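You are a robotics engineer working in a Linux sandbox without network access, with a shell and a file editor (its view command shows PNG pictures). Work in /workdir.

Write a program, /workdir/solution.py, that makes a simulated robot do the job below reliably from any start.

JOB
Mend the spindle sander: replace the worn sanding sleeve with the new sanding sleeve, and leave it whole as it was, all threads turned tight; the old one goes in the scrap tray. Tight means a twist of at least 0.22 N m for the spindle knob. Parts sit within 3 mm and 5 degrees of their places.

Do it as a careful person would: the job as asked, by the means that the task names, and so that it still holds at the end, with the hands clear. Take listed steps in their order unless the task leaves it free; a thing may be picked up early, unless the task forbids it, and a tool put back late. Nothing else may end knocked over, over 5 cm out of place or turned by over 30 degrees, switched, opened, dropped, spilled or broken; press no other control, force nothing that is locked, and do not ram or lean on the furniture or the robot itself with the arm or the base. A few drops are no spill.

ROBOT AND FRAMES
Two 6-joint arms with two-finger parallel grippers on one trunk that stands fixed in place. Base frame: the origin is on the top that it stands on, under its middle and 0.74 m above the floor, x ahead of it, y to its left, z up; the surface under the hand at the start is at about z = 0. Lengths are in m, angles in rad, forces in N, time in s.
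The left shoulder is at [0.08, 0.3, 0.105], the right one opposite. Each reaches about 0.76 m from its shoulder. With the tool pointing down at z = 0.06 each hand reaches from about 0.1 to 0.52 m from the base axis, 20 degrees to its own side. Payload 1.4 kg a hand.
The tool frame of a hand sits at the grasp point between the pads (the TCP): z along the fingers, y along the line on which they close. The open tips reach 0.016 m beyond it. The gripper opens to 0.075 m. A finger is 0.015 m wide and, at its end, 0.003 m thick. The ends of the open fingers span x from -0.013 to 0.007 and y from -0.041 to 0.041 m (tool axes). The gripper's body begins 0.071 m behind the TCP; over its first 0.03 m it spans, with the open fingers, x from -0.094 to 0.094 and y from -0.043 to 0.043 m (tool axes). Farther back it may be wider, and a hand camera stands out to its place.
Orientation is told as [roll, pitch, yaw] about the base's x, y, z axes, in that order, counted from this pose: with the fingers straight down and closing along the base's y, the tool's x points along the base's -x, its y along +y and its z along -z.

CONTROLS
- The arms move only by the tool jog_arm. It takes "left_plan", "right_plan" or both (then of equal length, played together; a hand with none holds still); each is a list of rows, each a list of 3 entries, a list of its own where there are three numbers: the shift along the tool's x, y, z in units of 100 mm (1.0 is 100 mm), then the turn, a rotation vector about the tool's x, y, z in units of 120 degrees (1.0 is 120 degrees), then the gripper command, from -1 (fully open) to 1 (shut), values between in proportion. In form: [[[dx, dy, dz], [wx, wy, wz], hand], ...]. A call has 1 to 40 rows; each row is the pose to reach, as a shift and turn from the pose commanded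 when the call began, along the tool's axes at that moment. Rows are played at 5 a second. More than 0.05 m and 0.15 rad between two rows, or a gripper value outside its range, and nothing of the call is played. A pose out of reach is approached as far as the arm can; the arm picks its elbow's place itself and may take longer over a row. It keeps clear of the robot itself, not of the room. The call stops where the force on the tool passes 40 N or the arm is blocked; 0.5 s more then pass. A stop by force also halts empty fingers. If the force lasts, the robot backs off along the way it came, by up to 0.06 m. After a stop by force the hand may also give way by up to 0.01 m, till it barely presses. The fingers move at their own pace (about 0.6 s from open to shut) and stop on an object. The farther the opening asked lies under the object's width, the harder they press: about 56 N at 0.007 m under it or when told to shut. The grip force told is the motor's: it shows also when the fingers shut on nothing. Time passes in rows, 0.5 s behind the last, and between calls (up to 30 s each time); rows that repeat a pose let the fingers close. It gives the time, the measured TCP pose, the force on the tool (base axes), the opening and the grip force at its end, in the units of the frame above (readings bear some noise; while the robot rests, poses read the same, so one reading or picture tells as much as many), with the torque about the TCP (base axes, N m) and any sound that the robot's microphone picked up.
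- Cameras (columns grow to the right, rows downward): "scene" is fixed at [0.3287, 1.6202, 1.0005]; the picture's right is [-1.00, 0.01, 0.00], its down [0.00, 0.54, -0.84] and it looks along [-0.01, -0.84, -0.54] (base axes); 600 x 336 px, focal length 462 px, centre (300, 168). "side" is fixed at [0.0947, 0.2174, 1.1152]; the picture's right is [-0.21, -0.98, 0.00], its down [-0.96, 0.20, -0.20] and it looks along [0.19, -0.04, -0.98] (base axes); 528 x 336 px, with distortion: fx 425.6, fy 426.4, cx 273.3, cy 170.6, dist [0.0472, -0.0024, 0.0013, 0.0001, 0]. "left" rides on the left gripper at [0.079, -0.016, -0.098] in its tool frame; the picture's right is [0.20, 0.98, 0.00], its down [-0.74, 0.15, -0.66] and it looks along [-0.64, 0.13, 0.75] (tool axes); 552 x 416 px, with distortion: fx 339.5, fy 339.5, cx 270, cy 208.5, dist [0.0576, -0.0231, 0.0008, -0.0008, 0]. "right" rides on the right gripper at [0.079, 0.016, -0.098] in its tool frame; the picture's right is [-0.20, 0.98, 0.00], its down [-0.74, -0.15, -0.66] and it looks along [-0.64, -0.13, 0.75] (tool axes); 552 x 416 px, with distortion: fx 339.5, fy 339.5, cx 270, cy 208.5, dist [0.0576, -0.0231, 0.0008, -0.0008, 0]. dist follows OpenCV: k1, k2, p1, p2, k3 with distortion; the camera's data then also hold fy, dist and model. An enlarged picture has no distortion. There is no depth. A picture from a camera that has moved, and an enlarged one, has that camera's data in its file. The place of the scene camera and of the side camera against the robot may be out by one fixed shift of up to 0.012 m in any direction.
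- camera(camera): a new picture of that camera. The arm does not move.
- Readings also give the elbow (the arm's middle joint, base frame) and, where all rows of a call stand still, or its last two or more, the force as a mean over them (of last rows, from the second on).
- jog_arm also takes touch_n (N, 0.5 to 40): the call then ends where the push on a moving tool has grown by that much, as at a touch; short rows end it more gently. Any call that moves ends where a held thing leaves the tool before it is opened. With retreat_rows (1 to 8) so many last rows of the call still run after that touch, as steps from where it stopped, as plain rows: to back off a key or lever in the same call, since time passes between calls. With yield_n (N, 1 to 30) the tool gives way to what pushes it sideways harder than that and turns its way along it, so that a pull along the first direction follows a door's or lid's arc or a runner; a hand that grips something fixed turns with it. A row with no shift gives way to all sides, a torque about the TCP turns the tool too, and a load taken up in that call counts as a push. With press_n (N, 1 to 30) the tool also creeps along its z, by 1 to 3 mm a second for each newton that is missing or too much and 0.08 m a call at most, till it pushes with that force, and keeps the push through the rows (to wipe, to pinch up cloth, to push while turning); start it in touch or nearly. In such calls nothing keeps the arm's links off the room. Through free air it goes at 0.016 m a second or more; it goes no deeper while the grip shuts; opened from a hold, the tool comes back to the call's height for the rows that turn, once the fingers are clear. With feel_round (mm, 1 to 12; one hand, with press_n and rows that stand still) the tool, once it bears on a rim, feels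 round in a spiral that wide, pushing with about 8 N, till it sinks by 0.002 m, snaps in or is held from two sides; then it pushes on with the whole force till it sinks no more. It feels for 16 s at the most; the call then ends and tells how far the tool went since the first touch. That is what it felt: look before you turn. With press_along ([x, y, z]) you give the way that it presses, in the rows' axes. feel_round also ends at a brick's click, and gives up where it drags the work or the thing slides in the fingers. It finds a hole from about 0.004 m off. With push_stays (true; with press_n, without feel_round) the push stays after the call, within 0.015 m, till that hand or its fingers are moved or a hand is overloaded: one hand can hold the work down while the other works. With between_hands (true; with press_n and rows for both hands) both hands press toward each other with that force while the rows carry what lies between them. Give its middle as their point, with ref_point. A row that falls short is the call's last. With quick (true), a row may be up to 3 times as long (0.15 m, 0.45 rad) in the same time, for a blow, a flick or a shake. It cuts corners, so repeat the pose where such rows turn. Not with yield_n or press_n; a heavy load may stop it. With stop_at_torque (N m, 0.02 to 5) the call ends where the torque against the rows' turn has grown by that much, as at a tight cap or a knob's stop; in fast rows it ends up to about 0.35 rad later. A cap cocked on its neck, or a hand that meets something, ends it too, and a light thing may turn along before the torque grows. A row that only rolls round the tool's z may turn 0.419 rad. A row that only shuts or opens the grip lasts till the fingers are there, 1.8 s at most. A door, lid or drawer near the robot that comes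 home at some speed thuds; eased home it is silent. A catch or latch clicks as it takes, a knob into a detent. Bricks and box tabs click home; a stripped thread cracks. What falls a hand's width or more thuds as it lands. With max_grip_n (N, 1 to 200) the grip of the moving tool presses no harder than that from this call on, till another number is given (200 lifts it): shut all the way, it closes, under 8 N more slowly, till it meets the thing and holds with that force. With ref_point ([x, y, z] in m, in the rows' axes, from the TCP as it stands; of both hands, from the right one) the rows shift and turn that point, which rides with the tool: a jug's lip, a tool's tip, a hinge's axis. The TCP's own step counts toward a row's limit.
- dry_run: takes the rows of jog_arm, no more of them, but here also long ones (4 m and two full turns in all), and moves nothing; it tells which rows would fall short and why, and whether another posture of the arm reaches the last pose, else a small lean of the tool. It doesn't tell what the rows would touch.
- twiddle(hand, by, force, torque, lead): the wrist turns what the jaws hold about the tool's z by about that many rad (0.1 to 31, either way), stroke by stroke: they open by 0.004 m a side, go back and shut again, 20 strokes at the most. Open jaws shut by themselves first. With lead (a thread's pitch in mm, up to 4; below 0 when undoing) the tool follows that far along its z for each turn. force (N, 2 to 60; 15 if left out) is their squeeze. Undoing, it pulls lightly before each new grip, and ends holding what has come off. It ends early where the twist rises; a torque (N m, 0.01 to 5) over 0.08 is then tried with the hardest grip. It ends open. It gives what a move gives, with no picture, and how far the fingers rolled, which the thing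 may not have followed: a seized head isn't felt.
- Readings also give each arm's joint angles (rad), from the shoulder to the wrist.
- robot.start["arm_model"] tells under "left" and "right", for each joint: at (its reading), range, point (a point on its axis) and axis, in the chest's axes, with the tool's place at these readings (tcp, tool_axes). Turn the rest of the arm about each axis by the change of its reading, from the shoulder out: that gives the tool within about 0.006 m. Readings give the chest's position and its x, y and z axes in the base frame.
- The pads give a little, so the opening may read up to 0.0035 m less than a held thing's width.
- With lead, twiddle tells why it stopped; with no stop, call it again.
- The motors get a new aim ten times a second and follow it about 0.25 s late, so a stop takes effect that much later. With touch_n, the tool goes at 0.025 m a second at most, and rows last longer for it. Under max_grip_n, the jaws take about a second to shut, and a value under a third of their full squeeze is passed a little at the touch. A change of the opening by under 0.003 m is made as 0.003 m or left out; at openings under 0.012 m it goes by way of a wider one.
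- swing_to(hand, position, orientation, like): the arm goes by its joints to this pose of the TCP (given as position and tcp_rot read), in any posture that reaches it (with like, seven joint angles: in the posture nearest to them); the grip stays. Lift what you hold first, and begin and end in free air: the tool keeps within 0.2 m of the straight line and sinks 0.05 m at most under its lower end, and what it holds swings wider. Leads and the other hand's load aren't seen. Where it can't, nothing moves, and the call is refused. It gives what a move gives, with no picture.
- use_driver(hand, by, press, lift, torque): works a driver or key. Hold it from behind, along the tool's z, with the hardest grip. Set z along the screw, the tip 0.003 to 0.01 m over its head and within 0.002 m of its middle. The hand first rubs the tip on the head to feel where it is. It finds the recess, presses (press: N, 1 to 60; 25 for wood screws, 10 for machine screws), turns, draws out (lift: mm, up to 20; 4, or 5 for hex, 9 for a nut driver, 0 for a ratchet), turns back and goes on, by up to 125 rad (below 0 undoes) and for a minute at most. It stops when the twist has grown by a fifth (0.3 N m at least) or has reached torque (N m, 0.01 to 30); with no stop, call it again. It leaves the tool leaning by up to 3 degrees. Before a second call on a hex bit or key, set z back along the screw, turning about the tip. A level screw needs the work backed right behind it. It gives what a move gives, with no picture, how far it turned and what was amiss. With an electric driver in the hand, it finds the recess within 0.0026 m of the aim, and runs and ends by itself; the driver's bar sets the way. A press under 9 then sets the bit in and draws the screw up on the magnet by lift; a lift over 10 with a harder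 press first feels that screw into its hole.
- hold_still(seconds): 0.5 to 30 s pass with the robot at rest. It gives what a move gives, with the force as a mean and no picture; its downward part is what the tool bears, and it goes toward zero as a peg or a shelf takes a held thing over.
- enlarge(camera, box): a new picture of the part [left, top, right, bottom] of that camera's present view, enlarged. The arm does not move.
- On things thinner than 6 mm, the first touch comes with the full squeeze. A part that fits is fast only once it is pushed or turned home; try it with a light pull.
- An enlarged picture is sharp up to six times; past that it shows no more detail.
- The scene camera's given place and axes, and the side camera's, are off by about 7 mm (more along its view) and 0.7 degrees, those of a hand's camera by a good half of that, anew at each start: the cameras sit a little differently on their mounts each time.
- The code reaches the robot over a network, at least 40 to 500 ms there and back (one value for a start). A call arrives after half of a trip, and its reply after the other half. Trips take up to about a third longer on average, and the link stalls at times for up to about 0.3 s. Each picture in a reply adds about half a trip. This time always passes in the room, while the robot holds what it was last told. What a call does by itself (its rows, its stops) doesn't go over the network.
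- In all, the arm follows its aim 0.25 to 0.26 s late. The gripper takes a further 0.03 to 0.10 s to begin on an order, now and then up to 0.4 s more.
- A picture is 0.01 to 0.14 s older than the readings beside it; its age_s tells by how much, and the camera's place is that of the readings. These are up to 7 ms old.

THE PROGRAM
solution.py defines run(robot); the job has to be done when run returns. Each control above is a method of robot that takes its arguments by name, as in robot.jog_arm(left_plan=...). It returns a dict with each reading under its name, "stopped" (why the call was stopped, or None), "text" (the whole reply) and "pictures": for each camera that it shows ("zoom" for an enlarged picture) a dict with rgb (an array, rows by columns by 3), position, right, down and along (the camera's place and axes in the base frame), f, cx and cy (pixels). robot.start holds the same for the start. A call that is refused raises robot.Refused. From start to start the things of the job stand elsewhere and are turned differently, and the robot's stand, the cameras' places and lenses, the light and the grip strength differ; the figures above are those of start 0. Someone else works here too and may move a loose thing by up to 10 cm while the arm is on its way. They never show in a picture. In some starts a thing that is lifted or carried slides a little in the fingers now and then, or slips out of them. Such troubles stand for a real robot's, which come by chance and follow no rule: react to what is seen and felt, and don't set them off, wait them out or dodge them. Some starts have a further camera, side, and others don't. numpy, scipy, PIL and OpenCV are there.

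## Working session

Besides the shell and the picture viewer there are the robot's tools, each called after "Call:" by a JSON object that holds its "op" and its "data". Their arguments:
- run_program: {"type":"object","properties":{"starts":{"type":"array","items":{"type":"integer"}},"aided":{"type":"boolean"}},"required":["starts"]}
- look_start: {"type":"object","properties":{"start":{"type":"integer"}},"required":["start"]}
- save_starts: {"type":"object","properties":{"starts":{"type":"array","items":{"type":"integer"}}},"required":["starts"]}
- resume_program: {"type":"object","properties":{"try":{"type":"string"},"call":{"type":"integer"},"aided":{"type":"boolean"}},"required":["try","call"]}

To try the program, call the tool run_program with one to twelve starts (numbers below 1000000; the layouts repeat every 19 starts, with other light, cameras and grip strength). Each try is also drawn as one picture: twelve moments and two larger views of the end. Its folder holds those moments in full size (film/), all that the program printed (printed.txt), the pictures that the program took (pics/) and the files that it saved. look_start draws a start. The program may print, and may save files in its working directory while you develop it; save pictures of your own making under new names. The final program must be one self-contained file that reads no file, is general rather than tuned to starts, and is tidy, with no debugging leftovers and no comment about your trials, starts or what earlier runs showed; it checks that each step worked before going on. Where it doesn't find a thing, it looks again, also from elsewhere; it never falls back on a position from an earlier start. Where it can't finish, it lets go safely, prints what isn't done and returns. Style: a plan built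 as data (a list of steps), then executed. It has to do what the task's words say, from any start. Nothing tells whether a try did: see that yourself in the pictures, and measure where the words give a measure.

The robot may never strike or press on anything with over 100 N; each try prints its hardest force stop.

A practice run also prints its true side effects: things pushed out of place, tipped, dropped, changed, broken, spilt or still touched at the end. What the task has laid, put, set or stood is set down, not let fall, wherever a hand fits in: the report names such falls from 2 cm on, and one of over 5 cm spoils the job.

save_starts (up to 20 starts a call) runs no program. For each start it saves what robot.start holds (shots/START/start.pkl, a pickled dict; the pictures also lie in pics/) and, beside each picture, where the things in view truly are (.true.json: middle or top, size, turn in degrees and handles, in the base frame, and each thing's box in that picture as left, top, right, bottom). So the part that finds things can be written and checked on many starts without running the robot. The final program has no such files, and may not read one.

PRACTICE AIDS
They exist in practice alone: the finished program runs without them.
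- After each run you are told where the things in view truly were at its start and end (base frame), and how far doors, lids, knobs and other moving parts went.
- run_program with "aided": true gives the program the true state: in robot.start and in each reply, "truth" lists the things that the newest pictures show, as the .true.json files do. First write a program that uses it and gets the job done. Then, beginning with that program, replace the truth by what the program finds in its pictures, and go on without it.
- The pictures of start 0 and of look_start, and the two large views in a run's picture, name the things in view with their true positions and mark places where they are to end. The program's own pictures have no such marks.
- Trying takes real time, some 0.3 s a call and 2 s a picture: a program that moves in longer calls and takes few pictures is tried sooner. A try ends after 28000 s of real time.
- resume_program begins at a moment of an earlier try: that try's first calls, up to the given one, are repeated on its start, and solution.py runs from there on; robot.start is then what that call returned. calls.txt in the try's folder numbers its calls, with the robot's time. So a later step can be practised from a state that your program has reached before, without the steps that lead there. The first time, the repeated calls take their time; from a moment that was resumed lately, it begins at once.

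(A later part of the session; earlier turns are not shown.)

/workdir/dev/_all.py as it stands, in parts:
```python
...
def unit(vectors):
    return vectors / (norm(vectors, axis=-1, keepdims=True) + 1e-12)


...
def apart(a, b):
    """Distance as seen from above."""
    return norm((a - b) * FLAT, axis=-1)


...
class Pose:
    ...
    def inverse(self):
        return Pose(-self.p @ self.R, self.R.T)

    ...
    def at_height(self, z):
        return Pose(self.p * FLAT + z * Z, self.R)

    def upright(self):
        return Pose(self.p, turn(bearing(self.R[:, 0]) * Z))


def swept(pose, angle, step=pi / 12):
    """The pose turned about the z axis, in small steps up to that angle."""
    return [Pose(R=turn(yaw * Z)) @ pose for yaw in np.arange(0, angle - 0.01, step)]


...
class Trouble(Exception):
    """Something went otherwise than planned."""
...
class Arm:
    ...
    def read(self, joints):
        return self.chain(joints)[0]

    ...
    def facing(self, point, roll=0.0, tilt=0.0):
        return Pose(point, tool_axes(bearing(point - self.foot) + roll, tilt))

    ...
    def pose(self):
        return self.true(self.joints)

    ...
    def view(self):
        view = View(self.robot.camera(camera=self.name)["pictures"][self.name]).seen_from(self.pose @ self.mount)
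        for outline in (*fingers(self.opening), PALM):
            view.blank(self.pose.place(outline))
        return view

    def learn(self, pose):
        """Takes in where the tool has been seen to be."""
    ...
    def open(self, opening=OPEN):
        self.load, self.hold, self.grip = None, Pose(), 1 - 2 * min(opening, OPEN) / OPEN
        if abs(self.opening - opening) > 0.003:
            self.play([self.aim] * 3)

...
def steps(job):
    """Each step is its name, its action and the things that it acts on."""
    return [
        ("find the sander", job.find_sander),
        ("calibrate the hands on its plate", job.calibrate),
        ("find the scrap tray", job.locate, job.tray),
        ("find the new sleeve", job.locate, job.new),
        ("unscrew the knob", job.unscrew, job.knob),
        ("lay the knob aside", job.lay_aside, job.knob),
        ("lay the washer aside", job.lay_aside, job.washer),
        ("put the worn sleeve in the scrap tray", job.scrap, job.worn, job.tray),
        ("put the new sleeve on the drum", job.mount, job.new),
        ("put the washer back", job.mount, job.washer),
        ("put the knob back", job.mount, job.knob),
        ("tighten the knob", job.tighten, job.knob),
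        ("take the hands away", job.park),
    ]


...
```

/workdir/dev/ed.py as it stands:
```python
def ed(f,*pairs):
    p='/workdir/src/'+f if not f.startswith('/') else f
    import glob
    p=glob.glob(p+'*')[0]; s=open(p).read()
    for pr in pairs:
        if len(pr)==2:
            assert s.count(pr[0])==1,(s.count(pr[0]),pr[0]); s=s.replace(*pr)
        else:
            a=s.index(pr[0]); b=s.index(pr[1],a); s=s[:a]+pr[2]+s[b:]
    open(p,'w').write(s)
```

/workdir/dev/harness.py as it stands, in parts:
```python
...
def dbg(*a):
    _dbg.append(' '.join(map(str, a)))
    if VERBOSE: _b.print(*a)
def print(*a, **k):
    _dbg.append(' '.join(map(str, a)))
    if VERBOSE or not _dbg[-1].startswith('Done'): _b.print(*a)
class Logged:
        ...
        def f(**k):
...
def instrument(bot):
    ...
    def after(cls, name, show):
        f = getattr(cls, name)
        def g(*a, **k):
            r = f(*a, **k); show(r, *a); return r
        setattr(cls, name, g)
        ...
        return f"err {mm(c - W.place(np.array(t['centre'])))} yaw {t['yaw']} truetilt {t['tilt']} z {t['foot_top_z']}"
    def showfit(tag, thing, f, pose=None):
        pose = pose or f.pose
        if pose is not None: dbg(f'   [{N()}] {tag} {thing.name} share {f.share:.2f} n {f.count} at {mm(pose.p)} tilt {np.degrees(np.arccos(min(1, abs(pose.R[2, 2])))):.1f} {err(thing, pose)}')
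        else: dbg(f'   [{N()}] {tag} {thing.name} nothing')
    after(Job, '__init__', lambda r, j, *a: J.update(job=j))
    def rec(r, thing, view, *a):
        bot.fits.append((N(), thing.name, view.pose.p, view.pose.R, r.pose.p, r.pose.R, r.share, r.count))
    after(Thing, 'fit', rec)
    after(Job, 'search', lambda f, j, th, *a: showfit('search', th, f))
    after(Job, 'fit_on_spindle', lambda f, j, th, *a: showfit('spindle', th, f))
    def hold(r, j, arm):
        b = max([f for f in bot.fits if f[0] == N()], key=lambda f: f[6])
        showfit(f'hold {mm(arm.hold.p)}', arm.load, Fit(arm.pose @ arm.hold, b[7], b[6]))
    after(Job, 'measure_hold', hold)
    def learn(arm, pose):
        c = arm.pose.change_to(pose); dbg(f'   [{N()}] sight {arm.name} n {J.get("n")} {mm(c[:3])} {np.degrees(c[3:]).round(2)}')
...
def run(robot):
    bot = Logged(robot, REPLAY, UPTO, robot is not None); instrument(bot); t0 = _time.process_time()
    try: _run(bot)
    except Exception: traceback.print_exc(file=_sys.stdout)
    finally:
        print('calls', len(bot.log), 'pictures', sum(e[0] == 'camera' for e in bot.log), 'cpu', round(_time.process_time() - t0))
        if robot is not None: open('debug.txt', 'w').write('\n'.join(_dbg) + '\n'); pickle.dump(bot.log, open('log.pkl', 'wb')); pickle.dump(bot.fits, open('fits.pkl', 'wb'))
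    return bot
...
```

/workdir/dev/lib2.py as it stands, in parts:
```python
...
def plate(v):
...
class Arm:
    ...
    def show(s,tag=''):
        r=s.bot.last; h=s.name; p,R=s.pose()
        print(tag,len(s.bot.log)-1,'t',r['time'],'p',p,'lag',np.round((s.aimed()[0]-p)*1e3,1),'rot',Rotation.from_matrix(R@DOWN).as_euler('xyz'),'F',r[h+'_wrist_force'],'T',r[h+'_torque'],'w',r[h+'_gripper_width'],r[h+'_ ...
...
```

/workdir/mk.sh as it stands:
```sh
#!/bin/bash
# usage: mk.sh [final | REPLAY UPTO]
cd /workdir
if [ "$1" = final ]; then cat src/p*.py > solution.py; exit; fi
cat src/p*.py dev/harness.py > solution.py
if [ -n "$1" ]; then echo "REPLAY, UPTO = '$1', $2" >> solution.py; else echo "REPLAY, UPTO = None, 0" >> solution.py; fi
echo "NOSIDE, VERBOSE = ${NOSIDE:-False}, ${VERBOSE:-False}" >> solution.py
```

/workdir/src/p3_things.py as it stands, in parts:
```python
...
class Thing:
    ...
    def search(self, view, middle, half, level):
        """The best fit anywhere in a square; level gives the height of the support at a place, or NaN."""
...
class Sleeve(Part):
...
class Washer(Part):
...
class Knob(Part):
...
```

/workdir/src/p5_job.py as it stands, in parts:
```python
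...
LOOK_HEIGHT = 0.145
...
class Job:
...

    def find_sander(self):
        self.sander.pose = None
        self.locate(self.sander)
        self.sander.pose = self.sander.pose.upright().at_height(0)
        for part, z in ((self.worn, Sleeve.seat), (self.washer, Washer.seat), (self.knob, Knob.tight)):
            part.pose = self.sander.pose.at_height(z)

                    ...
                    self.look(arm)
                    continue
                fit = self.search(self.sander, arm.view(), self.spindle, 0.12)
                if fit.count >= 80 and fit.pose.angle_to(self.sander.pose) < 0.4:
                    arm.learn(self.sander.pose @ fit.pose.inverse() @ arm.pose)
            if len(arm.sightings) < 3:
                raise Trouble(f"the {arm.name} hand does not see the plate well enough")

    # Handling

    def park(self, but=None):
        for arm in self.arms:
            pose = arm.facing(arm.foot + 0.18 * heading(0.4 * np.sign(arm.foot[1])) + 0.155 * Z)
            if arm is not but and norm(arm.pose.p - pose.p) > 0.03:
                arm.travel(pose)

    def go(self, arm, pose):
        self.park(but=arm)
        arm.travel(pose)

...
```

Call:
{"op": "run_program", "data": {"starts": [0,1,2,4,6,7,8,12,13,14,15,16], "aided": true}}

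```text
start 0: the program ran to its end; ended at 318 s after 154 calls; force stops 0; side effects: ss knob is still touched; picture: runs/025_start0/film.png
truly, at the start (base frame, m): new sanding sleeve middle [0.196, -0.067, 0.025], turned 96.0 degrees; spindle washer middle [0.27, 0.165, 0.061], turned -90.0 degrees; spindle knob middle [0.27, 0.165, 0.077], turned -90.0 degrees; worn sanding sleeve middle [0.27, 0.165, 0.033], turned -90.0 degrees; scrap tray top [0.371, 0.467, 0.004], turned -59.0 degrees; wide sanding sleeve middle [0.36, -0.175, 0.025], turned -90.0 degrees; scrap tray middle [0.371, 0.467, 0.02], turned -59.0 degrees; spindle sander leaflet middle [0.668, 0.226, 0.133], turned -99.0 degrees; cherry shelf bracket middle [0.694, -0.265, 0.01], turned -104.0 degrees; maple shelf bracket middle [0.698, 0.583, 0.01], turned -82.0 degrees
truly, at the end (base frame, m): new sanding sleeve middle [0.196, -0.067, 0.025], turned 96.0 degrees; spindle washer middle [0.27, 0.165, 0.061], turned -90.0 degrees; spindle knob middle [0.241, 0.263, 0.101], turned -146.0 degrees; worn sanding sleeve middle [0.27, 0.165, 0.033], turned -90.0 degrees; scrap tray top [0.371, 0.467, 0.004], turned -59.0 degrees; wide sanding sleeve middle [0.36, -0.175, 0.025], turned -90.0 degrees; scrap tray middle [0.371, 0.467, 0.02], turned -59.0 degrees; pull backplate middle [0.309, -0.75, 0.026], turned -90.0 degrees; spindle sander leaflet middle [0.668, 0.226, 0.133], turned -99.0 degrees; hardware board middle [0.335, -0.75, 0.014], turned -90.0 degrees
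Traceback (most recent call last):
  File "solution.py", line 1464, in run
    try: _run(bot)
         ~~~~^^^^^
  File "solution.py", line 1363, in run
    while plan and succeeds(job, *plan[0]):
                   ~~~~~~~~^^^^^^^^^^^^^^^
  File "solution.py", line 1353, in succeeds
    action(*things)
    ~~~~~~^^^^^^^^^
  File "solution.py", line 1205, in lay_aside
    self.put(arm, self.destination(arm, spots))
    ~~~~~~~~^^^^^^^^^^^^^^^^^^^^^^^^^^^^^^^^^^^
  File "solution.py", line 1178, in put
    self.measure_hold(arm)
    ~~~~~~~~~~~~~~~~~^^^^^
  File "solution.py", line 1416, in g
    r = f(*a, **k); show(r, *a); return r
                    ~~~~^^^^^^^
  File "solution.py", line 1445, in hold
    b = max([f for f in bot.fits if f[0] == N()], key=lambda f: f[6])
ValueError: max() iterable argument is empty
calls 155 pictures 33 cpu 13

start 1: the program ran to its end; ended at 325 s after 155 calls; force stops 0; side effects: ss knob is still touched; picture: runs/025_start1/film.png
truly, at the start (base frame, m): new sanding sleeve middle [0.363, -0.229, 0.025], turned 152.0 degrees; spindle washer middle [0.27, -0.035, 0.061], turned -90.0 degrees; spindle knob middle [0.27, -0.035, 0.077], turned -90.0 degrees; worn sanding sleeve middle [0.27, -0.035, 0.033], turned -90.0 degrees; scrap tray top [0.354, 0.269, 0.004], turned -108.0 degrees; scrap tray middle [0.354, 0.269, 0.02], turned -108.0 degrees; wide sanding sleeve middle [0.36, -0.375, 0.025], turned -90.0 degrees; maple shelf bracket middle [0.698, 0.383, 0.01], turned -82.0 degrees; cherry shelf bracket middle [0.694, -0.465, 0.01], turned -104.0 degrees; spindle sander leaflet middle [0.669, -0.039, 0.133], turned -84.0 degrees
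truly, at the end (base frame, m): new sanding sleeve middle [0.363, -0.229, 0.025], turned 152.0 degrees; spindle washer middle [0.27, -0.035, 0.061], turned -90.0 degrees; spindle knob middle [0.236, -0.133, 0.099], turned -166.0 degrees; worn sanding sleeve middle [0.27, -0.035, 0.033], turned -90.0 degrees; scrap tray top [0.354, 0.269, 0.004], turned -108.0 degrees; scrap tray middle [0.354, 0.269, 0.02], turned -108.0 degrees; wide sanding sleeve middle [0.36, -0.375, 0.025], turned -90.0 degrees; spindle sander leaflet middle [0.669, -0.039, 0.133], turned -84.0 degrees
Traceback (most recent call last):
  File "solution.py", line 1464, in run
    try: _run(bot)
         ~~~~^^^^^
  File "solution.py", line 1363, in run
    while plan and succeeds(job, *plan[0]):
                   ~~~~~~~~^^^^^^^^^^^^^^^
  File "solution.py", line 1353, in succeeds
    action(*things)
    ~~~~~~^^^^^^^^^
  File "solution.py", line 1205, in lay_aside
    self.put(arm, self.destination(arm, spots))
    ~~~~~~~~^^^^^^^^^^^^^^^^^^^^^^^^^^^^^^^^^^^
  File "solution.py", line 1178, in put
    self.measure_hold(arm)
    ~~~~~~~~~~~~~~~~~^^^^^
  File "solution.py", line 1416, in g
    r = f(*a, **k); show(r, *a); return r
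                    ~~~~^^^^^^^
  File "solution.py", line 1445, in hold
    b = max([f for f in bot.fits if f[0] == N()], key=lambda f: f[6])
ValueError: max() iterable argument is empty
calls 156 pictures 33 cpu 13

start 2: the program ran to its end; ended at 308 s after 153 calls; force stops 0; side effects: ss knob is still touched; picture: runs/025_start2/film.png
truly, at the start (base frame, m): new sanding sleeve middle [0.147, -0.217, 0.025], turned -80.0 degrees; spindle washer middle [0.27, -0.035, 0.061], turned -90.0 degrees; spindle knob middle [0.27, -0.035, 0.077], turned -90.0 degrees; worn sanding sleeve middle [0.27, -0.035, 0.033], turned -90.0 degrees; scrap tray top [0.252, 0.318, 0.004], turned -117.0 degrees; wide sanding sleeve middle [0.36, -0.375, 0.025], turned -90.0 degrees; scrap tray middle [0.252, 0.318, 0.02], turned -117.0 degrees; spindle sander leaflet middle [0.632, -0.112, 0.133], turned -104.0 degrees; maple shelf bracket middle [0.698, 0.383, 0.01], turned -82.0 degrees; cherry shelf bracket middle [0.694, -0.465, 0.01], turned -104.0 degrees
truly, at the end (base frame, m): new sanding sleeve middle [0.147, -0.217, 0.025], turned -80.0 degrees; spindle washer middle [0.27, -0.035, 0.061], turned -90.0 degrees; spindle knob middle [0.238, -0.135, 0.101], turned 163.0 degrees; worn sanding sleeve middle [0.27, -0.035, 0.033], turned -90.0 degrees; scrap tray top [0.252, 0.318, 0.004], turned -117.0 degrees; scrap tray middle [0.252, 0.318, 0.02], turned -117.0 degrees; wide sanding sleeve middle [0.36, -0.375, 0.025], turned -90.0 degrees; spindle sander leaflet middle [0.632, -0.112, 0.133], turned -104.0 degrees
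Traceback (most recent call last):
  File "solution.py", line 1464, in run
    try: _run(bot)
         ~~~~^^^^^
  File "solution.py", line 1363, in run
    while plan and succeeds(job, *plan[0]):
                   ~~~~~~~~^^^^^^^^^^^^^^^
  File "solution.py", line 1353, in succeeds
    action(*things)
    ~~~~~~^^^^^^^^^
  File "solution.py", line 1205, in lay_aside
    self.put(arm, self.destination(arm, spots))
    ~~~~~~~~^^^^^^^^^^^^^^^^^^^^^^^^^^^^^^^^^^^
  File "solution.py", line 1178, in put
    self.measure_hold(arm)
    ~~~~~~~~~~~~~~~~~^^^^^
  File "solution.py", line 1416, in g
    r = f(*a, **k); show(r, *a); return r
                    ~~~~^^^^^^^
  File "solution.py", line 1445, in hold
    b = max([f for f in bot.fits if f[0] == N()], key=lambda f: f[6])
ValueError: max() iterable argument is empty
calls 154 pictures 33 cpu 13

start 4: the program ran to its end; ended at 332 s after 155 calls; force stops 0; side effects: ss knob is still touched; picture: runs/025_start4/film.png
truly, at the start (base frame, m): new sanding sleeve middle [0.295, -0.033, 0.025], turned -154.0 degrees; spindle washer middle [0.27, 0.165, 0.061], turned -90.0 degrees; spindle knob middle [0.27, 0.165, 0.077], turned -90.0 degrees; worn sanding sleeve middle [0.27, 0.165, 0.033], turned -90.0 degrees; scrap tray top [0.195, 0.511, 0.004], turned -81.0 degrees; wide sanding sleeve middle [0.36, -0.175, 0.025], turned -90.0 degrees; spindle sander leaflet middle [0.617, 0.12, 0.133], turned -69.0 degrees; cherry shelf bracket middle [0.694, -0.265, 0.01], turned -104.0 degrees; scrap tray middle [0.195, 0.511, 0.02], turned -81.0 degrees; maple shelf bracket middle [0.698, 0.583, 0.01], turned -82.0 degrees
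truly, at the end (base frame, m): new sanding sleeve middle [0.295, -0.033, 0.025], turned -154.0 degrees; spindle washer middle [0.27, 0.165, 0.061], turned -90.0 degrees; spindle knob middle [0.242, 0.262, 0.1], turned -146.0 degrees; worn sanding sleeve middle [0.27, 0.165, 0.033], turned -90.0 degrees; scrap tray top [0.195, 0.511, 0.004], turned -81.0 degrees; wide sanding sleeve middle [0.36, -0.175, 0.025], turned -90.0 degrees; scrap tray middle [0.195, 0.511, 0.02], turned -81.0 degrees; spindle sander leaflet middle [0.617, 0.12, 0.133], turned -69.0 degrees; pull backplate middle [0.309, -0.75, 0.026], turned -90.0 degrees; hardware board middle [0.335, -0.75, 0.014], turned -90.0 degrees; drawer pull middle [0.425, -0.75, 0.031], turned -90.0 degrees
Traceback (most recent call last):
  File "solution.py", line 1464, in run
    try: _run(bot)
         ~~~~^^^^^
  File "solution.py", line 1363, in run
    while plan and succeeds(job, *plan[0]):
                   ~~~~~~~~^^^^^^^^^^^^^^^
  File "solution.py", line 1353, in succeeds
    action(*things)
    ~~~~~~^^^^^^^^^
  File "solution.py", line 1205, in lay_aside
    self.put(arm, self.destination(arm, spots))
    ~~~~~~~~^^^^^^^^^^^^^^^^^^^^^^^^^^^^^^^^^^^
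  File "solution.py", line 1178, in put
    self.measure_hold(arm)
    ~~~~~~~~~~~~~~~~~^^^^^
  File "solution.py", line 1416, in g
    r = f(*a, **k); show(r, *a); return r
                    ~~~~^^^^^^^
  File "solution.py", line 1445, in hold
    b = max([f for f in bot.fits if f[0] == N()], key=lambda f: f[6])
ValueError: max() iterable argument is empty
calls 156 pictures 33 cpu 13

start 6: the program ran to its end; ended at 328 s after 162 calls; force stops 0; side effects: ss knob is still touched; picture: runs/025_start6/film.png
truly, at the start (base frame, m): new sanding sleeve middle [0.283, -0.355, 0.025], turned -75.0 degrees; spindle washer middle [0.27, -0.135, 0.061], turned -90.0 degrees; spindle knob middle [0.27, -0.135, 0.077], turned -90.0 degrees; worn sanding sleeve middle [0.27, -0.135, 0.033], turned -90.0 degrees; scrap tray top [0.214, 0.207, 0.004], turned -77.0 degrees; wide sanding sleeve middle [0.36, -0.475, 0.025], turned -90.0 degrees; scrap tray middle [0.214, 0.207, 0.02], turned -77.0 degrees; spindle sander leaflet middle [0.687, -0.256, 0.133], turned -89.0 degrees; maple shelf bracket middle [0.698, 0.283, 0.01], turned -82.0 degrees; cherry shelf bracket middle [0.694, -0.565, 0.01], turned -104.0 degrees
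truly, at the end (base frame, m): new sanding sleeve middle [0.283, -0.355, 0.025], turned -75.0 degrees; spindle washer middle [0.27, -0.135, 0.061], turned -90.0 degrees; spindle knob middle [0.239, -0.234, 0.099], turned -32.0 degrees; worn sanding sleeve middle [0.27, -0.135, 0.033], turned -90.0 degrees; scrap tray top [0.214, 0.207, 0.004], turned -77.0 degrees; scrap tray middle [0.214, 0.207, 0.02], turned -77.0 degrees; wide sanding sleeve middle [0.36, -0.475, 0.025], turned -90.0 degrees; spindle sander leaflet middle [0.687, -0.256, 0.133], turned -89.0 degrees
Traceback (most recent call last):
  File "solution.py", line 1464, in run
    try: _run(bot)
         ~~~~^^^^^
  File "solution.py", line 1363, in run
    while plan and succeeds(job, *plan[0]):
                   ~~~~~~~~^^^^^^^^^^^^^^^
  File "solution.py", line 1353, in succeeds
    action(*things)
    ~~~~~~^^^^^^^^^
  File "solution.py", line 1205, in lay_aside
    self.put(arm, self.destination(arm, spots))
    ~~~~~~~~^^^^^^^^^^^^^^^^^^^^^^^^^^^^^^^^^^^
  File "solution.py", line 1178, in put
    self.measure_hold(arm)
    ~~~~~~~~~~~~~~~~~^^^^^
  File "solution.py", line 1416, in g
    r = f(*a, **k); show(r, *a); return r
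                    ~~~~^^^^^^^
  File "solution.py", line 1445, in hold
    b = max([f for f in bot.fits if f[0] == N()], key=lambda f: f[6])
ValueError: max() iterable argument is empty
calls 163 pictures 34 cpu 13

start 7: the program ran to its end; ended at 297 s after 156 calls; force stops 0; side effects: ss knob is still touched; picture: runs/025_start7/film.png
truly, at the start (base frame, m): new sanding sleeve middle [0.25, -0.136, 0.025], turned -152.0 degrees; spindle washer middle [0.27, 0.165, 0.061], turned -90.0 degrees; spindle knob middle [0.27, 0.165, 0.077], turned -90.0 degrees; worn sanding sleeve middle [0.27, 0.165, 0.033], turned -90.0 degrees; scrap tray top [0.39, 0.397, 0.004], turned -115.0 degrees; scrap tray middle [0.39, 0.397, 0.02], turned -115.0 degrees; wide sanding sleeve middle [0.36, -0.175, 0.025], turned -90.0 degrees; spindle sander leaflet middle [0.664, 0.174, 0.133], turned -97.0 degrees; cherry shelf bracket middle [0.694, -0.265, 0.01], turned -104.0 degrees; maple shelf bracket middle [0.698, 0.583, 0.01], turned -82.0 degrees
truly, at the end (base frame, m): new sanding sleeve middle [0.25, -0.136, 0.025], turned -152.0 degrees; spindle washer middle [0.27, 0.165, 0.061], turned -90.0 degrees; spindle knob middle [0.238, 0.263, 0.099], turned -152.0 degrees; worn sanding sleeve middle [0.27, 0.165, 0.033], turned -90.0 degrees; scrap tray top [0.39, 0.397, 0.004], turned -115.0 degrees; scrap tray middle [0.39, 0.397, 0.02], turned -115.0 degrees; wide sanding sleeve middle [0.36, -0.175, 0.025], turned -90.0 degrees; pull backplate middle [0.309, -0.75, 0.026], turned -90.0 degrees; hardware board middle [0.335, -0.75, 0.014], turned -90.0 degrees; spindle sander leaflet middle [0.664, 0.174, 0.133], turned -97.0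 degrees
Traceback (most recent call last):
  File "solution.py", line 1464, in run
    try: _run(bot)
         ~~~~^^^^^
  File "solution.py", line 1363, in run
    while plan and succeeds(job, *plan[0]):
                   ~~~~~~~~^^^^^^^^^^^^^^^
  File "solution.py", line 1353, in succeeds
    action(*things)
    ~~~~~~^^^^^^^^^
  File "solution.py", line 1205, in lay_aside
    self.put(arm, self.destination(arm, spots))
    ~~~~~~~~^^^^^^^^^^^^^^^^^^^^^^^^^^^^^^^^^^^
  File "solution.py", line 1178, in put
    self.measure_hold(arm)
    ~~~~~~~~~~~~~~~~~^^^^^
  File "solution.py", line 1416, in g
    r = f(*a, **k); show(r, *a); return r
                    ~~~~^^^^^^^
  File "solution.py", line 1445, in hold
    b = max([f for f in bot.fits if f[0] == N()], key=lambda f: f[6])
ValueError: max() iterable argument is empty
calls 157 pictures 33 cpu 13

start 8: the program ran to its end; ended at 307 s after 155 calls; force stops 0; side effects: ss knob is still touched; picture: runs/025_start8/film.png
truly, at the start (base frame, m): new sanding sleeve middle [0.231, -0.229, 0.025], turned 23.0 degrees; spindle washer middle [0.27, -0.035, 0.061], turned -90.0 degrees; spindle knob middle [0.27, -0.035, 0.077], turned -90.0 degrees; worn sanding sleeve middle [0.27, -0.035, 0.033], turned -90.0 degrees; scrap tray top [0.368, 0.218, 0.004], turned -84.0 degrees; wide sanding sleeve middle [0.36, -0.375, 0.025], turned -90.0 degrees; scrap tray middle [0.368, 0.218, 0.02], turned -84.0 degrees; maple shelf bracket middle [0.698, 0.383, 0.01], turned -82.0 degrees; cherry shelf bracket middle [0.694, -0.465, 0.01], turned -104.0 degrees; spindle sander leaflet middle [0.675, 0.019, 0.133], turned -86.0 degrees
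truly, at the end (base frame, m): new sanding sleeve middle [0.231, -0.229, 0.025], turned 23.0 degrees; spindle washer middle [0.27, -0.035, 0.061], turned -90.0 degrees; spindle knob middle [0.236, -0.133, 0.099], turned 155.0 degrees; worn sanding sleeve middle [0.27, -0.035, 0.033], turned -90.0 degrees; scrap tray top [0.368, 0.218, 0.004], turned -84.0 degrees; scrap tray middle [0.368, 0.218, 0.02], turned -84.0 degrees; wide sanding sleeve middle [0.36, -0.375, 0.025], turned -90.0 degrees
Traceback (most recent call last):
  File "solution.py", line 1464, in run
    try: _run(bot)
         ~~~~^^^^^
  File "solution.py", line 1363, in run
    while plan and succeeds(job, *plan[0]):
                   ~~~~~~~~^^^^^^^^^^^^^^^
  File "solution.py", line 1353, in succeeds
    action(*things)
    ~~~~~~^^^^^^^^^
  File "solution.py", line 1205, in lay_aside
    self.put(arm, self.destination(arm, spots))
    ~~~~~~~~^^^^^^^^^^^^^^^^^^^^^^^^^^^^^^^^^^^
  File "solution.py", line 1178, in put
    self.measure_hold(arm)
    ~~~~~~~~~~~~~~~~~^^^^^
  File "solution.py", line 1416, in g
    r = f(*a, **k); show(r, *a); return r
                    ~~~~^^^^^^^
  File "solution.py", line 1445, in hold
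    b = max([f for f in bot.fits if f[0] == N()], key=lambda f: f[6])
ValueError: max() iterable argument is empty
calls 156 pictures 33 cpu 13

start 12: the program ran to its end; ended at 316 s after 163 calls; force stops 0; side effects: ss knob is still touched; picture: runs/025_start12/film.png
truly, at the start (base frame, m): new sanding sleeve middle [0.43, -0.135, 0.025], turned -46.0 degrees; spindle washer middle [0.286, -0.187, 0.061], turned -45.0 degrees; spindle knob middle [0.286, -0.187, 0.077], turned -45.0 degrees; worn sanding sleeve middle [0.286, -0.187, 0.033], turned -45.0 degrees; scrap tray top [0.245, 0.064, 0.004], turned -77.0 degrees; maple shelf bracket middle [0.294, 0.41, 0.01], turned -37.0 degrees; wide sanding sleeve middle [0.59, -0.364, 0.025], turned -45.0 degrees; scrap tray middle [0.245, 0.064, 0.02], turned -77.0 degrees; spindle sander leaflet middle [0.548, 0.155, 0.133], turned -50.0 degrees
truly, at the end (base frame, m): new sanding sleeve middle [0.43, -0.135, 0.025], turned -46.0 degrees; spindle washer middle [0.286, -0.187, 0.061], turned -45.0 degrees; spindle knob middle [0.193, -0.14, 0.097], turned 1.0 degrees; worn sanding sleeve middle [0.286, -0.187, 0.033], turned -45.0 degrees; scrap tray top [0.245, 0.064, 0.004], turned -77.0 degrees; maple shelf bracket middle [0.294, 0.41, 0.01], turned -37.0 degrees; scrap tray middle [0.245, 0.064, 0.02], turned -77.0 degrees; spindle sander leaflet middle [0.548, 0.155, 0.133], turned -50.0 degrees
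Traceback (most recent call last):
  File "solution.py", line 1464, in run
    try: _run(bot)
         ~~~~^^^^^
  File "solution.py", line 1363, in run
    while plan and succeeds(job, *plan[0]):
                   ~~~~~~~~^^^^^^^^^^^^^^^
  File "solution.py", line 1353, in succeeds
    action(*things)
    ~~~~~~^^^^^^^^^
  File "solution.py", line 1205, in lay_aside
    self.put(arm, self.destination(arm, spots))
    ~~~~~~~~^^^^^^^^^^^^^^^^^^^^^^^^^^^^^^^^^^^
  File "solution.py", line 1178, in put
    self.measure_hold(arm)
    ~~~~~~~~~~~~~~~~~^^^^^
  File "solution.py", line 1416, in g
    r = f(*a, **k); show(r, *a); return r
                    ~~~~^^^^^^^
  File "solution.py", line 1445, in hold
    b = max([f for f in bot.fits if f[0] == N()], key=lambda f: f[6])
ValueError: max() iterable argument is empty
calls 164 pictures 34 cpu 13

start 13: the program ran to its end; ended at 300 s after 155 calls; force stops 0; side effects: ss knob is still touched; picture: runs/025_start13/film.png
truly, at the start (base frame, m): new sanding sleeve middle [0.437, -0.152, 0.025], turned -47.0 degrees; spindle washer middle [0.27, -0.035, 0.061], turned -90.0 degrees; spindle knob middle [0.27, -0.035, 0.077], turned -90.0 degrees; worn sanding sleeve middle [0.27, -0.035, 0.033], turned -90.0 degrees; scrap tray top [0.262, 0.253, 0.004], turned -120.0 degrees; wide sanding sleeve middle [0.36, -0.375, 0.025], turned -90.0 degrees; scrap tray middle [0.262, 0.253, 0.02], turned -120.0 degrees; maple shelf bracket middle [0.698, 0.383, 0.01], turned -82.0 degrees; cherry shelf bracket middle [0.694, -0.465, 0.01], turned -104.0 degrees; spindle sander leaflet middle [0.677, 0.072, 0.133], turned -89.0 degrees
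truly, at the end (base frame, m): new sanding sleeve middle [0.437, -0.152, 0.025], turned -47.0 degrees; spindle washer middle [0.27, -0.035, 0.061], turned -90.0 degrees; spindle knob middle [0.237, -0.135, 0.098], turned -161.0 degrees; worn sanding sleeve middle [0.27, -0.035, 0.033], turned -90.0 degrees; scrap tray top [0.262, 0.253, 0.004], turned -120.0 degrees; scrap tray middle [0.262, 0.253, 0.02], turned -120.0 degrees; wide sanding sleeve middle [0.36, -0.375, 0.025], turned -90.0 degrees
Traceback (most recent call last):
  File "solution.py", line 1464, in run
    try: _run(bot)
         ~~~~^^^^^
  File "solution.py", line 1363, in run
    while plan and succeeds(job, *plan[0]):
                   ~~~~~~~~^^^^^^^^^^^^^^^
  File "solution.py", line 1353, in succeeds
    action(*things)
    ~~~~~~^^^^^^^^^
  File "solution.py", line 1205, in lay_aside
    self.put(arm, self.destination(arm, spots))
    ~~~~~~~~^^^^^^^^^^^^^^^^^^^^^^^^^^^^^^^^^^^
  File "solution.py", line 1178, in put
    self.measure_hold(arm)
    ~~~~~~~~~~~~~~~~~^^^^^
  File "solution.py", line 1416, in g
    r = f(*a, **k); show(r, *a); return r
                    ~~~~^^^^^^^
  File "solution.py", line 1445, in hold
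    b = max([f for f in bot.fits if f[0] == N()], key=lambda f: f[6])
ValueError: max() iterable argument is empty
calls 156 pictures 33 cpu 13

start 14: the program ran to its end; ended at 56 s after 36 calls; force stops 0; side effects: none; picture: runs/025_start14/film.png
truly, at the start (base frame, m): new sanding sleeve middle [0.461, -0.058, 0.025], turned 95.0 degrees; spindle washer middle [0.27, -0.035, 0.061], turned -90.0 degrees; spindle knob middle [0.27, -0.035, 0.077], turned -90.0 degrees; worn sanding sleeve middle [0.27, -0.035, 0.033], turned -90.0 degrees; scrap tray top [0.398, 0.252, 0.004], turned -52.0 degrees; scrap tray middle [0.398, 0.252, 0.02], turned -52.0 degrees; wide sanding sleeve middle [0.36, -0.375, 0.025], turned -90.0 degrees; maple shelf bracket middle [0.698, 0.383, 0.01], turned -82.0 degrees; cherry shelf bracket middle [0.694, -0.465, 0.01], turned -104.0 degrees; spindle sander leaflet middle [0.661, -0.002, 0.133], turned -78.0 degrees
truly, at the end (base frame, m): new sanding sleeve middle [0.461, -0.058, 0.025], turned 95.0 degrees; spindle washer middle [0.27, -0.035, 0.061], turned -90.0 degrees; spindle knob middle [0.27, -0.035, 0.077], turned -90.0 degrees; worn sanding sleeve middle [0.27, -0.035, 0.033], turned -90.0 degrees; scrap tray top [0.398, 0.252, 0.004], turned -52.0 degrees; wide sanding sleeve middle [0.36, -0.375, 0.025], turned -90.0 degrees; scrap tray middle [0.398, 0.252, 0.02], turned -52.0 degrees; spindle sander leaflet middle [0.661, -0.002, 0.133], turned -78.0 degrees
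calibrate the hands on its plate: the left hand does not see the plate well enough
calibrate the hands on its plate: the left hand does not see the plate well enough
calibrate the hands on its plate: the left hand does not see the plate well enough
Not done: calibrate the hands on its plate; find the scrap tray; find the new sleeve; unscrew the knob; lay the knob aside; lay the washer aside; put the worn sleeve in the scrap tray; put the new sleeve on the drum; put the washer back; put the knob back; tighten the knob; take the hands away
calls 37 pictures 16 cpu 10

start 15: the program ran to its end; ended at 315 s after 153 calls; force stops 0; side effects: ss knob is still touched; picture: runs/025_start15/film.png
truly, at the start (base frame, m): new sanding sleeve middle [0.19, -0.228, 0.025], turned 14.0 degrees; spindle washer middle [0.27, -0.035, 0.061], turned -90.0 degrees; spindle knob middle [0.27, -0.035, 0.077], turned -90.0 degrees; worn sanding sleeve middle [0.27, -0.035, 0.033], turned -90.0 degrees; scrap tray top [0.441, 0.251, 0.004], turned -114.0 degrees; scrap tray middle [0.441, 0.251, 0.02], turned -114.0 degrees; wide sanding sleeve middle [0.36, -0.375, 0.025], turned -90.0 degrees; spindle sander leaflet middle [0.596, -0.134, 0.133], turned -72.0 degrees; maple shelf bracket middle [0.698, 0.383, 0.01], turned -82.0 degrees; cherry shelf bracket middle [0.694, -0.465, 0.01], turned -104.0 degrees
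truly, at the end (base frame, m): new sanding sleeve middle [0.19, -0.228, 0.025], turned 14.0 degrees; spindle washer middle [0.27, -0.035, 0.061], turned -90.0 degrees; spindle knob middle [0.237, -0.133, 0.1], turned -165.0 degrees; worn sanding sleeve middle [0.27, -0.035, 0.033], turned -90.0 degrees; scrap tray top [0.441, 0.251, 0.004], turned -114.0 degrees; scrap tray middle [0.441, 0.251, 0.02], turned -114.0 degrees; wide sanding sleeve middle [0.36, -0.375, 0.025], turned -90.0 degrees; spindle sander leaflet middle [0.596, -0.134, 0.133], turned -72.0 degrees
Traceback (most recent call last):
  File "solution.py", line 1464, in run
    try: _run(bot)
         ~~~~^^^^^
  File "solution.py", line 1363, in run
    while plan and succeeds(job, *plan[0]):
                   ~~~~~~~~^^^^^^^^^^^^^^^
  File "solution.py", line 1353, in succeeds
    action(*things)
    ~~~~~~^^^^^^^^^
  File "solution.py", line 1205, in lay_aside
    self.put(arm, self.destination(arm, spots))
    ~~~~~~~~^^^^^^^^^^^^^^^^^^^^^^^^^^^^^^^^^^^
  File "solution.py", line 1178, in put
    self.measure_hold(arm)
    ~~~~~~~~~~~~~~~~~^^^^^
  File "solution.py", line 1416, in g
    r = f(*a, **k); show(r, *a); return r
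                    ~~~~^^^^^^^
  File "solution.py", line 1445, in hold
    b = max([f for f in bot.fits if f[0] == N()], key=lambda f: f[6])
ValueError: max() iterable argument is empty
calls 154 pictures 33 cpu 13

start 16: the program ran to its end; ended at 294 s after 153 calls; force stops 0; side effects: ss knob is still touched; picture: runs/025_start16/film.png
truly, at the start (base frame, m): new sanding sleeve middle [0.429, -0.136, 0.025], turned -107.0 degrees; spindle washer middle [0.27, -0.035, 0.061], turned -90.0 degrees; spindle knob middle [0.27, -0.035, 0.077], turned -90.0 degrees; worn sanding sleeve middle [0.27, -0.035, 0.033], turned -90.0 degrees; scrap tray top [0.294, 0.287, 0.004], turned -56.0 degrees; wide sanding sleeve middle [0.36, -0.375, 0.025], turned -90.0 degrees; scrap tray middle [0.294, 0.287, 0.02], turned -56.0 degrees; maple shelf bracket middle [0.698, 0.383, 0.01], turned -82.0 degrees; cherry shelf bracket middle [0.694, -0.465, 0.01], turned -104.0 degrees; spindle sander leaflet middle [0.646, 0.012, 0.133], turned -85.0 degrees
truly, at the end (base frame, m): new sanding sleeve middle [0.429, -0.136, 0.025], turned -107.0 degrees; spindle washer middle [0.27, -0.035, 0.061], turned -90.0 degrees; spindle knob middle [0.238, -0.135, 0.099], turned 161.0 degrees; worn sanding sleeve middle [0.27, -0.035, 0.033], turned -90.0 degrees; scrap tray top [0.294, 0.287, 0.004], turned -56.0 degrees; scrap tray middle [0.294, 0.287, 0.02], turned -56.0 degrees; wide sanding sleeve middle [0.36, -0.375, 0.025], turned -90.0 degrees; spindle sander leaflet middle [0.646, 0.012, 0.133], turned -85.0 degrees
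Traceback (most recent call last):
  File "solution.py", line 1464, in run
    try: _run(bot)
         ~~~~^^^^^
  File "solution.py", line 1363, in run
    while plan and succeeds(job, *plan[0]):
                   ~~~~~~~~^^^^^^^^^^^^^^^
  File "solution.py", line 1353, in succeeds
    action(*things)
    ~~~~~~^^^^^^^^^
  File "solution.py", line 1205, in lay_aside
    self.put(arm, self.destination(arm, spots))
    ~~~~~~~~^^^^^^^^^^^^^^^^^^^^^^^^^^^^^^^^^^^
  File "solution.py", line 1178, in put
    self.measure_hold(arm)
    ~~~~~~~~~~~~~~~~~^^^^^
  File "solution.py", line 1416, in g
    r = f(*a, **k); show(r, *a); return r
                    ~~~~^^^^^^^
  File "solution.py", line 1445, in hold
    b = max([f for f in bot.fits if f[0] == N()], key=lambda f: f[6])
ValueError: max() iterable argument is empty
calls 154 pictures 33 cpu 13
```

```bash
cd /workdir && python3 - <<'EOF'
p='dev/harness.py'; s=open(p).read()
s=s.replace("after(Thing, 'fit', rec)","after(Thing, 'tinted', rec)")
s=s.replace("""            r = f(*a, **k); show(r, *a); return r
""","""            r = f(*a, **k)
            try: show(r, *a)
            except Exception as e: dbg('HOOK', name, repr(e))
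            return r
""")
s=s.replace("traceback.print_exc(file=_sys.stdout)","print(''.join(traceback.format_exc().splitlines(True)[-7:]))")
open(p,'w').write(s)
EOF
cat runs/025_start14/debug.txt | cut -c1-170 | head -40; grep -h "sight.* n [0-9]\{2\} " runs/025_start1*/debug.txt | head -5;  head -24 runs/025_start2/debug.txt | cut -c1-170
```

```text
   [5] search sander share 0.28 n 55 at [514.1 -82.6  -0.3] tilt 3.3 
   [5] search sander share 0.98 n 265 at [267.1 -34.2   5.4] tilt 0.6 
   [8] search sander share 0.91 n 198 at [264.7 -24.4  -0.8] tilt 2.0 
   [11] search sander share 0.74 n 155 at [270.5 -26.1   2.8] tilt 2.0 
Done: find the sander
   [14] search sander share 0.92 n 211 at [269.5 -40.5  -1. ] tilt 0.6 
   [16] search sander share 0.92 n 209 at [269.9 -40.7  -0.8] tilt 0.6 
   [18] search sander share 0.86 n 213 at [270.6 -41.3   0.8] tilt 0.6 
   [20] search sander share 0.92 n 208 at [270.5 -39.   -1.6] tilt 0.4 
calibrate the hands on its plate: the left hand does not see the plate well enough
   [22] search sander share 0.91 n 211 at [270.1 -41.3  -0.2] tilt 0.6 
   [24] search sander share 0.93 n 211 at [269.  -40.2  -1.4] tilt 0.5 
   [26] search sander share 0.86 n 216 at [271.  -40.6   0.9] tilt 0.6 
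   [28] search sander share 0.93 n 208 at [270.9 -38.7  -1.7] tilt 0.3 
calibrate the hands on its plate: the left hand does not see the plate well enough
   [30] search sander share 0.92 n 212 at [269.7 -40.8  -0.7] tilt 0.6 
   [32] search sander share 0.92 n 208 at [268.9 -40.4  -1.5] tilt 0.4 
   [34] search sander share 0.89 n 223 at [272. -41.   1.] tilt 0.7 
   [36] search sander share 0.93 n 209 at [270.8 -39.   -1.6] tilt 0.3 
calibrate the hands on its plate: the left hand does not see the plate well enough
Not done: calibrate the hands on its plate; find the scrap tray; find the new sleeve; unscrew the knob; lay the knob aside; lay the washer aside; put the worn sleeve in t
calls 37 pictures 16 cpu 10
   [14] sight left n 21 [ 2.  11.6  0.6] [ 3.37  1.91 -0.15]
   [14] sight left n 24 [10.8  3.1  0.2] [ 3.2   0.44 -1.39]
   [14] sight left n 14 [11.4 -8.5  1.5] [-0.76 -0.8  -4.98]
   [23] sight right n 18 [ 2.  -4.5  0.3] [ 1.9   0.97 -0.36]
   [14] sight left n 27 [7.9 4.  1.9] [ 3.12 -0.45  0.83]
   [5] search sander share 0.79 n 227 at [267.5 -16.3  -9.5] tilt 1.1 
   [5] search sander share 0.96 n 261 at [273.  -31.9  -2.2] tilt 1.1 
   [8] search sander share 0.69 n 141 at [264.9 -39.1  -5.6] tilt 2.1 
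   [11] search sander share 0.92 n 203 at [271.2 -44.7  -4.1] tilt 2.6 
Done: find the sander
   [14] search sander share 0.89 n 215 at [266.1 -35.   -2.2] tilt 1.7 
   [14] sight left n 8 [ -1.4 -12.6   1.3] [ 0.52 -1.63  1.42]
   [16] sight left n 176 [ 0.9 -0.3 -0.6] [-0.16 -0.12 -0.01]
   [18] sight left n 215 [-1.7  0.6 -0.5] [ 0.44 -0.18 -0.14]
   [20] sight left n 217 [ 0.8 -1.2  1. ] [-0.34 -0.23  0.02]
   [23] search sander share 0.90 n 193 at [270.2 -43.9  -5.3] tilt 2.6 
   [23] sight right n 193 [-2.6 -6.5  2.4] [ 2.2  -1.38 -0.1 ]
   [25] sight right n 216 [-0.3  2.1  0. ] [ 0.06 -0.13  0.26]
   [27] sight right n 204 [ 0.6 -2.5  0.3] [ 0.13  0.48 -0.3 ]
   [29] sight right n 186 [-0.4  1.  -0.3] [-0.1  -0.25 -0.03]
Done: calibrate the hands on its plate
   [32] search scrap tray share 0.97 n 87 at [242.1 330.4  -0.9] tilt 0.7 err [ 2.  23.1 -0.9] yaw -117.0 truetilt 0 z [0.0, 0.04]
   [32] search scrap tray share 0.92 n 94 at [252.1 323.    1.6] tilt 0.2 err [11.8 15.6  1.6] yaw -117.0 truetilt 0 z [0.0, 0.04]
   [35] search scrap tray share 0.87 n 62 at [241.  312.3   1.1] tilt 0.3 err [0.8 4.9 1.1] yaw -117.0 truetilt 0 z [0.0, 0.04]
   [38] search scrap tray share 0.93 n 78 at [239.9 306.9   5. ] tilt 0.9 err [-0.4 -0.1  5. ] yaw -117.0 truetilt 0 z [0.0, 0.04]
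Done: find the scrap tray
   [41] search new sleeve share 0.61 n 76 at [ 138.9 -204.3   -0.2] tilt 0.1 err [-16.1  26.9   0.1] yaw -80.0 truetilt 0 z [0.0, 0.051]
   [41] search new sleeve share 0.91 n 115 at [ 147.5 -215.4    0.3] tilt 0.1 err [-7.5 15.7  0.6] yaw -80.0 truetilt 0 z [0.0, 0.051]
   [44] sight right n 131 [ 3.2 -1.4  0.2] [ 0.03 -0.16 -0.06]
```

```bash
cd /workdir/dev && python3 - <<'EOF'
from ed import ed
ed('p5',
('''    def find_sander(''','''    # Handling''','''    def meet_plate(self, arm):
        """A hand's first sight of the plate. That of the nearer hand fixes the frame for all the rest."""
        fit = self.search(self.sander, arm.view(), self.spindle, 0.12)
        if fit.count >= 80 and fit.share >= self.sander.enough:
            if not any(other.sightings for other in self.arms):
                self.sander.pose = fit.pose.upright().at_height(0)
            seen = min((fit.pose @ end for end in swept(Pose(), 2 * pi, pi)), key=self.sander.pose.angle_to)
            arm.learn(self.sander.pose @ seen.inverse() @ arm.pose)

    def calibrate(self):
        """Lets each hand look at the plate from several sides."""
        for arm in sorted(self.arms, key=lambda arm: apart(arm.foot, self.spindle)):
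            away = unit(self.spindle - arm.foot)
            distance = min(apart(self.spindle, arm.foot) - 0.02, 0.32)
            for back, roll, tilt in ((0.04, 0, 0), (0, -0.6, 0), (0.05, 0, 0.3), (0, 0.6, 0)):
                self.go(arm, arm.facing(arm.foot + (distance - back) * away + LOOK_HEIGHT * Z, roll, tilt))
                (self.look if arm.sightings else self.meet_plate)(arm)
            if len(arm.sightings) < 3:
                raise Trouble(f"the {arm.name} hand does not see the plate well enough")
        for part, z in ((self.worn, Sleeve.seat), (self.washer, Washer.seat), (self.knob, Knob.tight)):
            part.pose = self.sander.pose.at_height(z)

'''))
ed('p6',('''("find the sander", job.find_sander),''','''("find the sander", job.locate, job.sander),'''))
EOF
cd .. && ./mk.sh
```

```text
(no output)
```

Call:
{"op": "run_program", "data": {"starts": [2,14], "aided": true}}

```text
start 2: the program ran to its end; ended at 472 s after 307 calls; force stops 0; side effects: none; picture: runs/026_start2/film.png
truly, at the start (base frame, m): new sanding sleeve middle [0.147, -0.217, 0.025], turned -80.0 degrees; spindle washer middle [0.27, -0.035, 0.061], turned -90.0 degrees; spindle knob middle [0.27, -0.035, 0.077], turned -90.0 degrees; worn sanding sleeve middle [0.27, -0.035, 0.033], turned -90.0 degrees; scrap tray top [0.252, 0.318, 0.004], turned -117.0 degrees; wide sanding sleeve middle [0.36, -0.375, 0.025], turned -90.0 degrees; scrap tray middle [0.252, 0.318, 0.02], turned -117.0 degrees; spindle sander leaflet middle [0.632, -0.112, 0.133], turned -104.0 degrees; maple shelf bracket middle [0.698, 0.383, 0.01], turned -82.0 degrees; cherry shelf bracket middle [0.694, -0.465, 0.01], turned -104.0 degrees
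truly, at the end (base frame, m): sanding drum middle [0.27, -0.035, 0.033], turned -90.0 degrees; new sanding sleeve middle [0.27, -0.035, 0.033], turned -49.0 degrees; spindle washer middle [0.303, -0.136, 0.016], turned -106.0 degrees; spindle knob middle [0.238, -0.136, 0.028], turned 163.0 degrees; worn sanding sleeve middle [0.249, 0.319, 0.029], turned -16.0 degrees; scrap tray top [0.252, 0.318, 0.004], turned -117.0 degrees; scrap tray middle [0.252, 0.318, 0.02], turned -117.0 degrees; wide sanding sleeve middle [0.36, -0.375, 0.025], turned -90.0 degrees; spindle sander leaflet middle [0.632, -0.112, 0.133], turned -104.0 degrees
  File "solution.py", line 429, in search
    step, rests = max(self.step, 2.5 * view.pixel_size(middle)), self.rests()
                                                                 ~~~~~~~~~~^^
  File "solution.py", line 504, in rests
    return self.standing() + self.tipped() * self.upset
                             ~~~~~~~~~~~~~~^~~~~~~~~~~~
TypeError: can't multiply sequence by non-int of type 'numpy.bool'

calls 308 pictures 50 cpu 21

start 14: the program ran to its end; ended at 572 s after 372 calls; force stops 0; side effects: none; picture: runs/026_start14/film.png
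truly, at the start (base frame, m): new sanding sleeve middle [0.461, -0.058, 0.025], turned 95.0 degrees; spindle washer middle [0.27, -0.035, 0.061], turned -90.0 degrees; spindle knob middle [0.27, -0.035, 0.077], turned -90.0 degrees; worn sanding sleeve middle [0.27, -0.035, 0.033], turned -90.0 degrees; scrap tray top [0.398, 0.252, 0.004], turned -52.0 degrees; scrap tray middle [0.398, 0.252, 0.02], turned -52.0 degrees; wide sanding sleeve middle [0.36, -0.375, 0.025], turned -90.0 degrees; maple shelf bracket middle [0.698, 0.383, 0.01], turned -82.0 degrees; cherry shelf bracket middle [0.694, -0.465, 0.01], turned -104.0 degrees; spindle sander leaflet middle [0.661, -0.002, 0.133], turned -78.0 degrees
truly, at the end (base frame, m): new sanding sleeve middle [0.269, -0.035, 0.033], turned 3.0 degrees; spindle washer middle [0.27, -0.035, 0.061], turned -128.0 degrees; spindle knob middle [0.238, -0.135, 0.028], turned -166.0 degrees; worn sanding sleeve middle [0.397, 0.253, 0.029], turned -44.0 degrees; scrap tray top [0.398, 0.252, 0.004], turned -52.0 degrees; scrap tray middle [0.398, 0.252, 0.02], turned -52.0 degrees; wide sanding sleeve middle [0.36, -0.375, 0.025], turned -90.0 degrees; spindle sander leaflet middle [0.661, -0.002, 0.133], turned -78.0 degrees
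lay the washer aside: the washer slipped out of the fingers
put the washer back: the washer lies askew in the fingers
  File "solution.py", line 429, in search
    step, rests = max(self.step, 2.5 * view.pixel_size(middle)), self.rests()
                                                                 ~~~~~~~~~~^^
  File "solution.py", line 504, in rests
    return self.standing() + self.tipped() * self.upset
                             ~~~~~~~~~~~~~~^~~~~~~~~~~~
TypeError: can't multiply sequence by non-int of type 'numpy.bool'

calls 373 pictures 58 cpu 24
```

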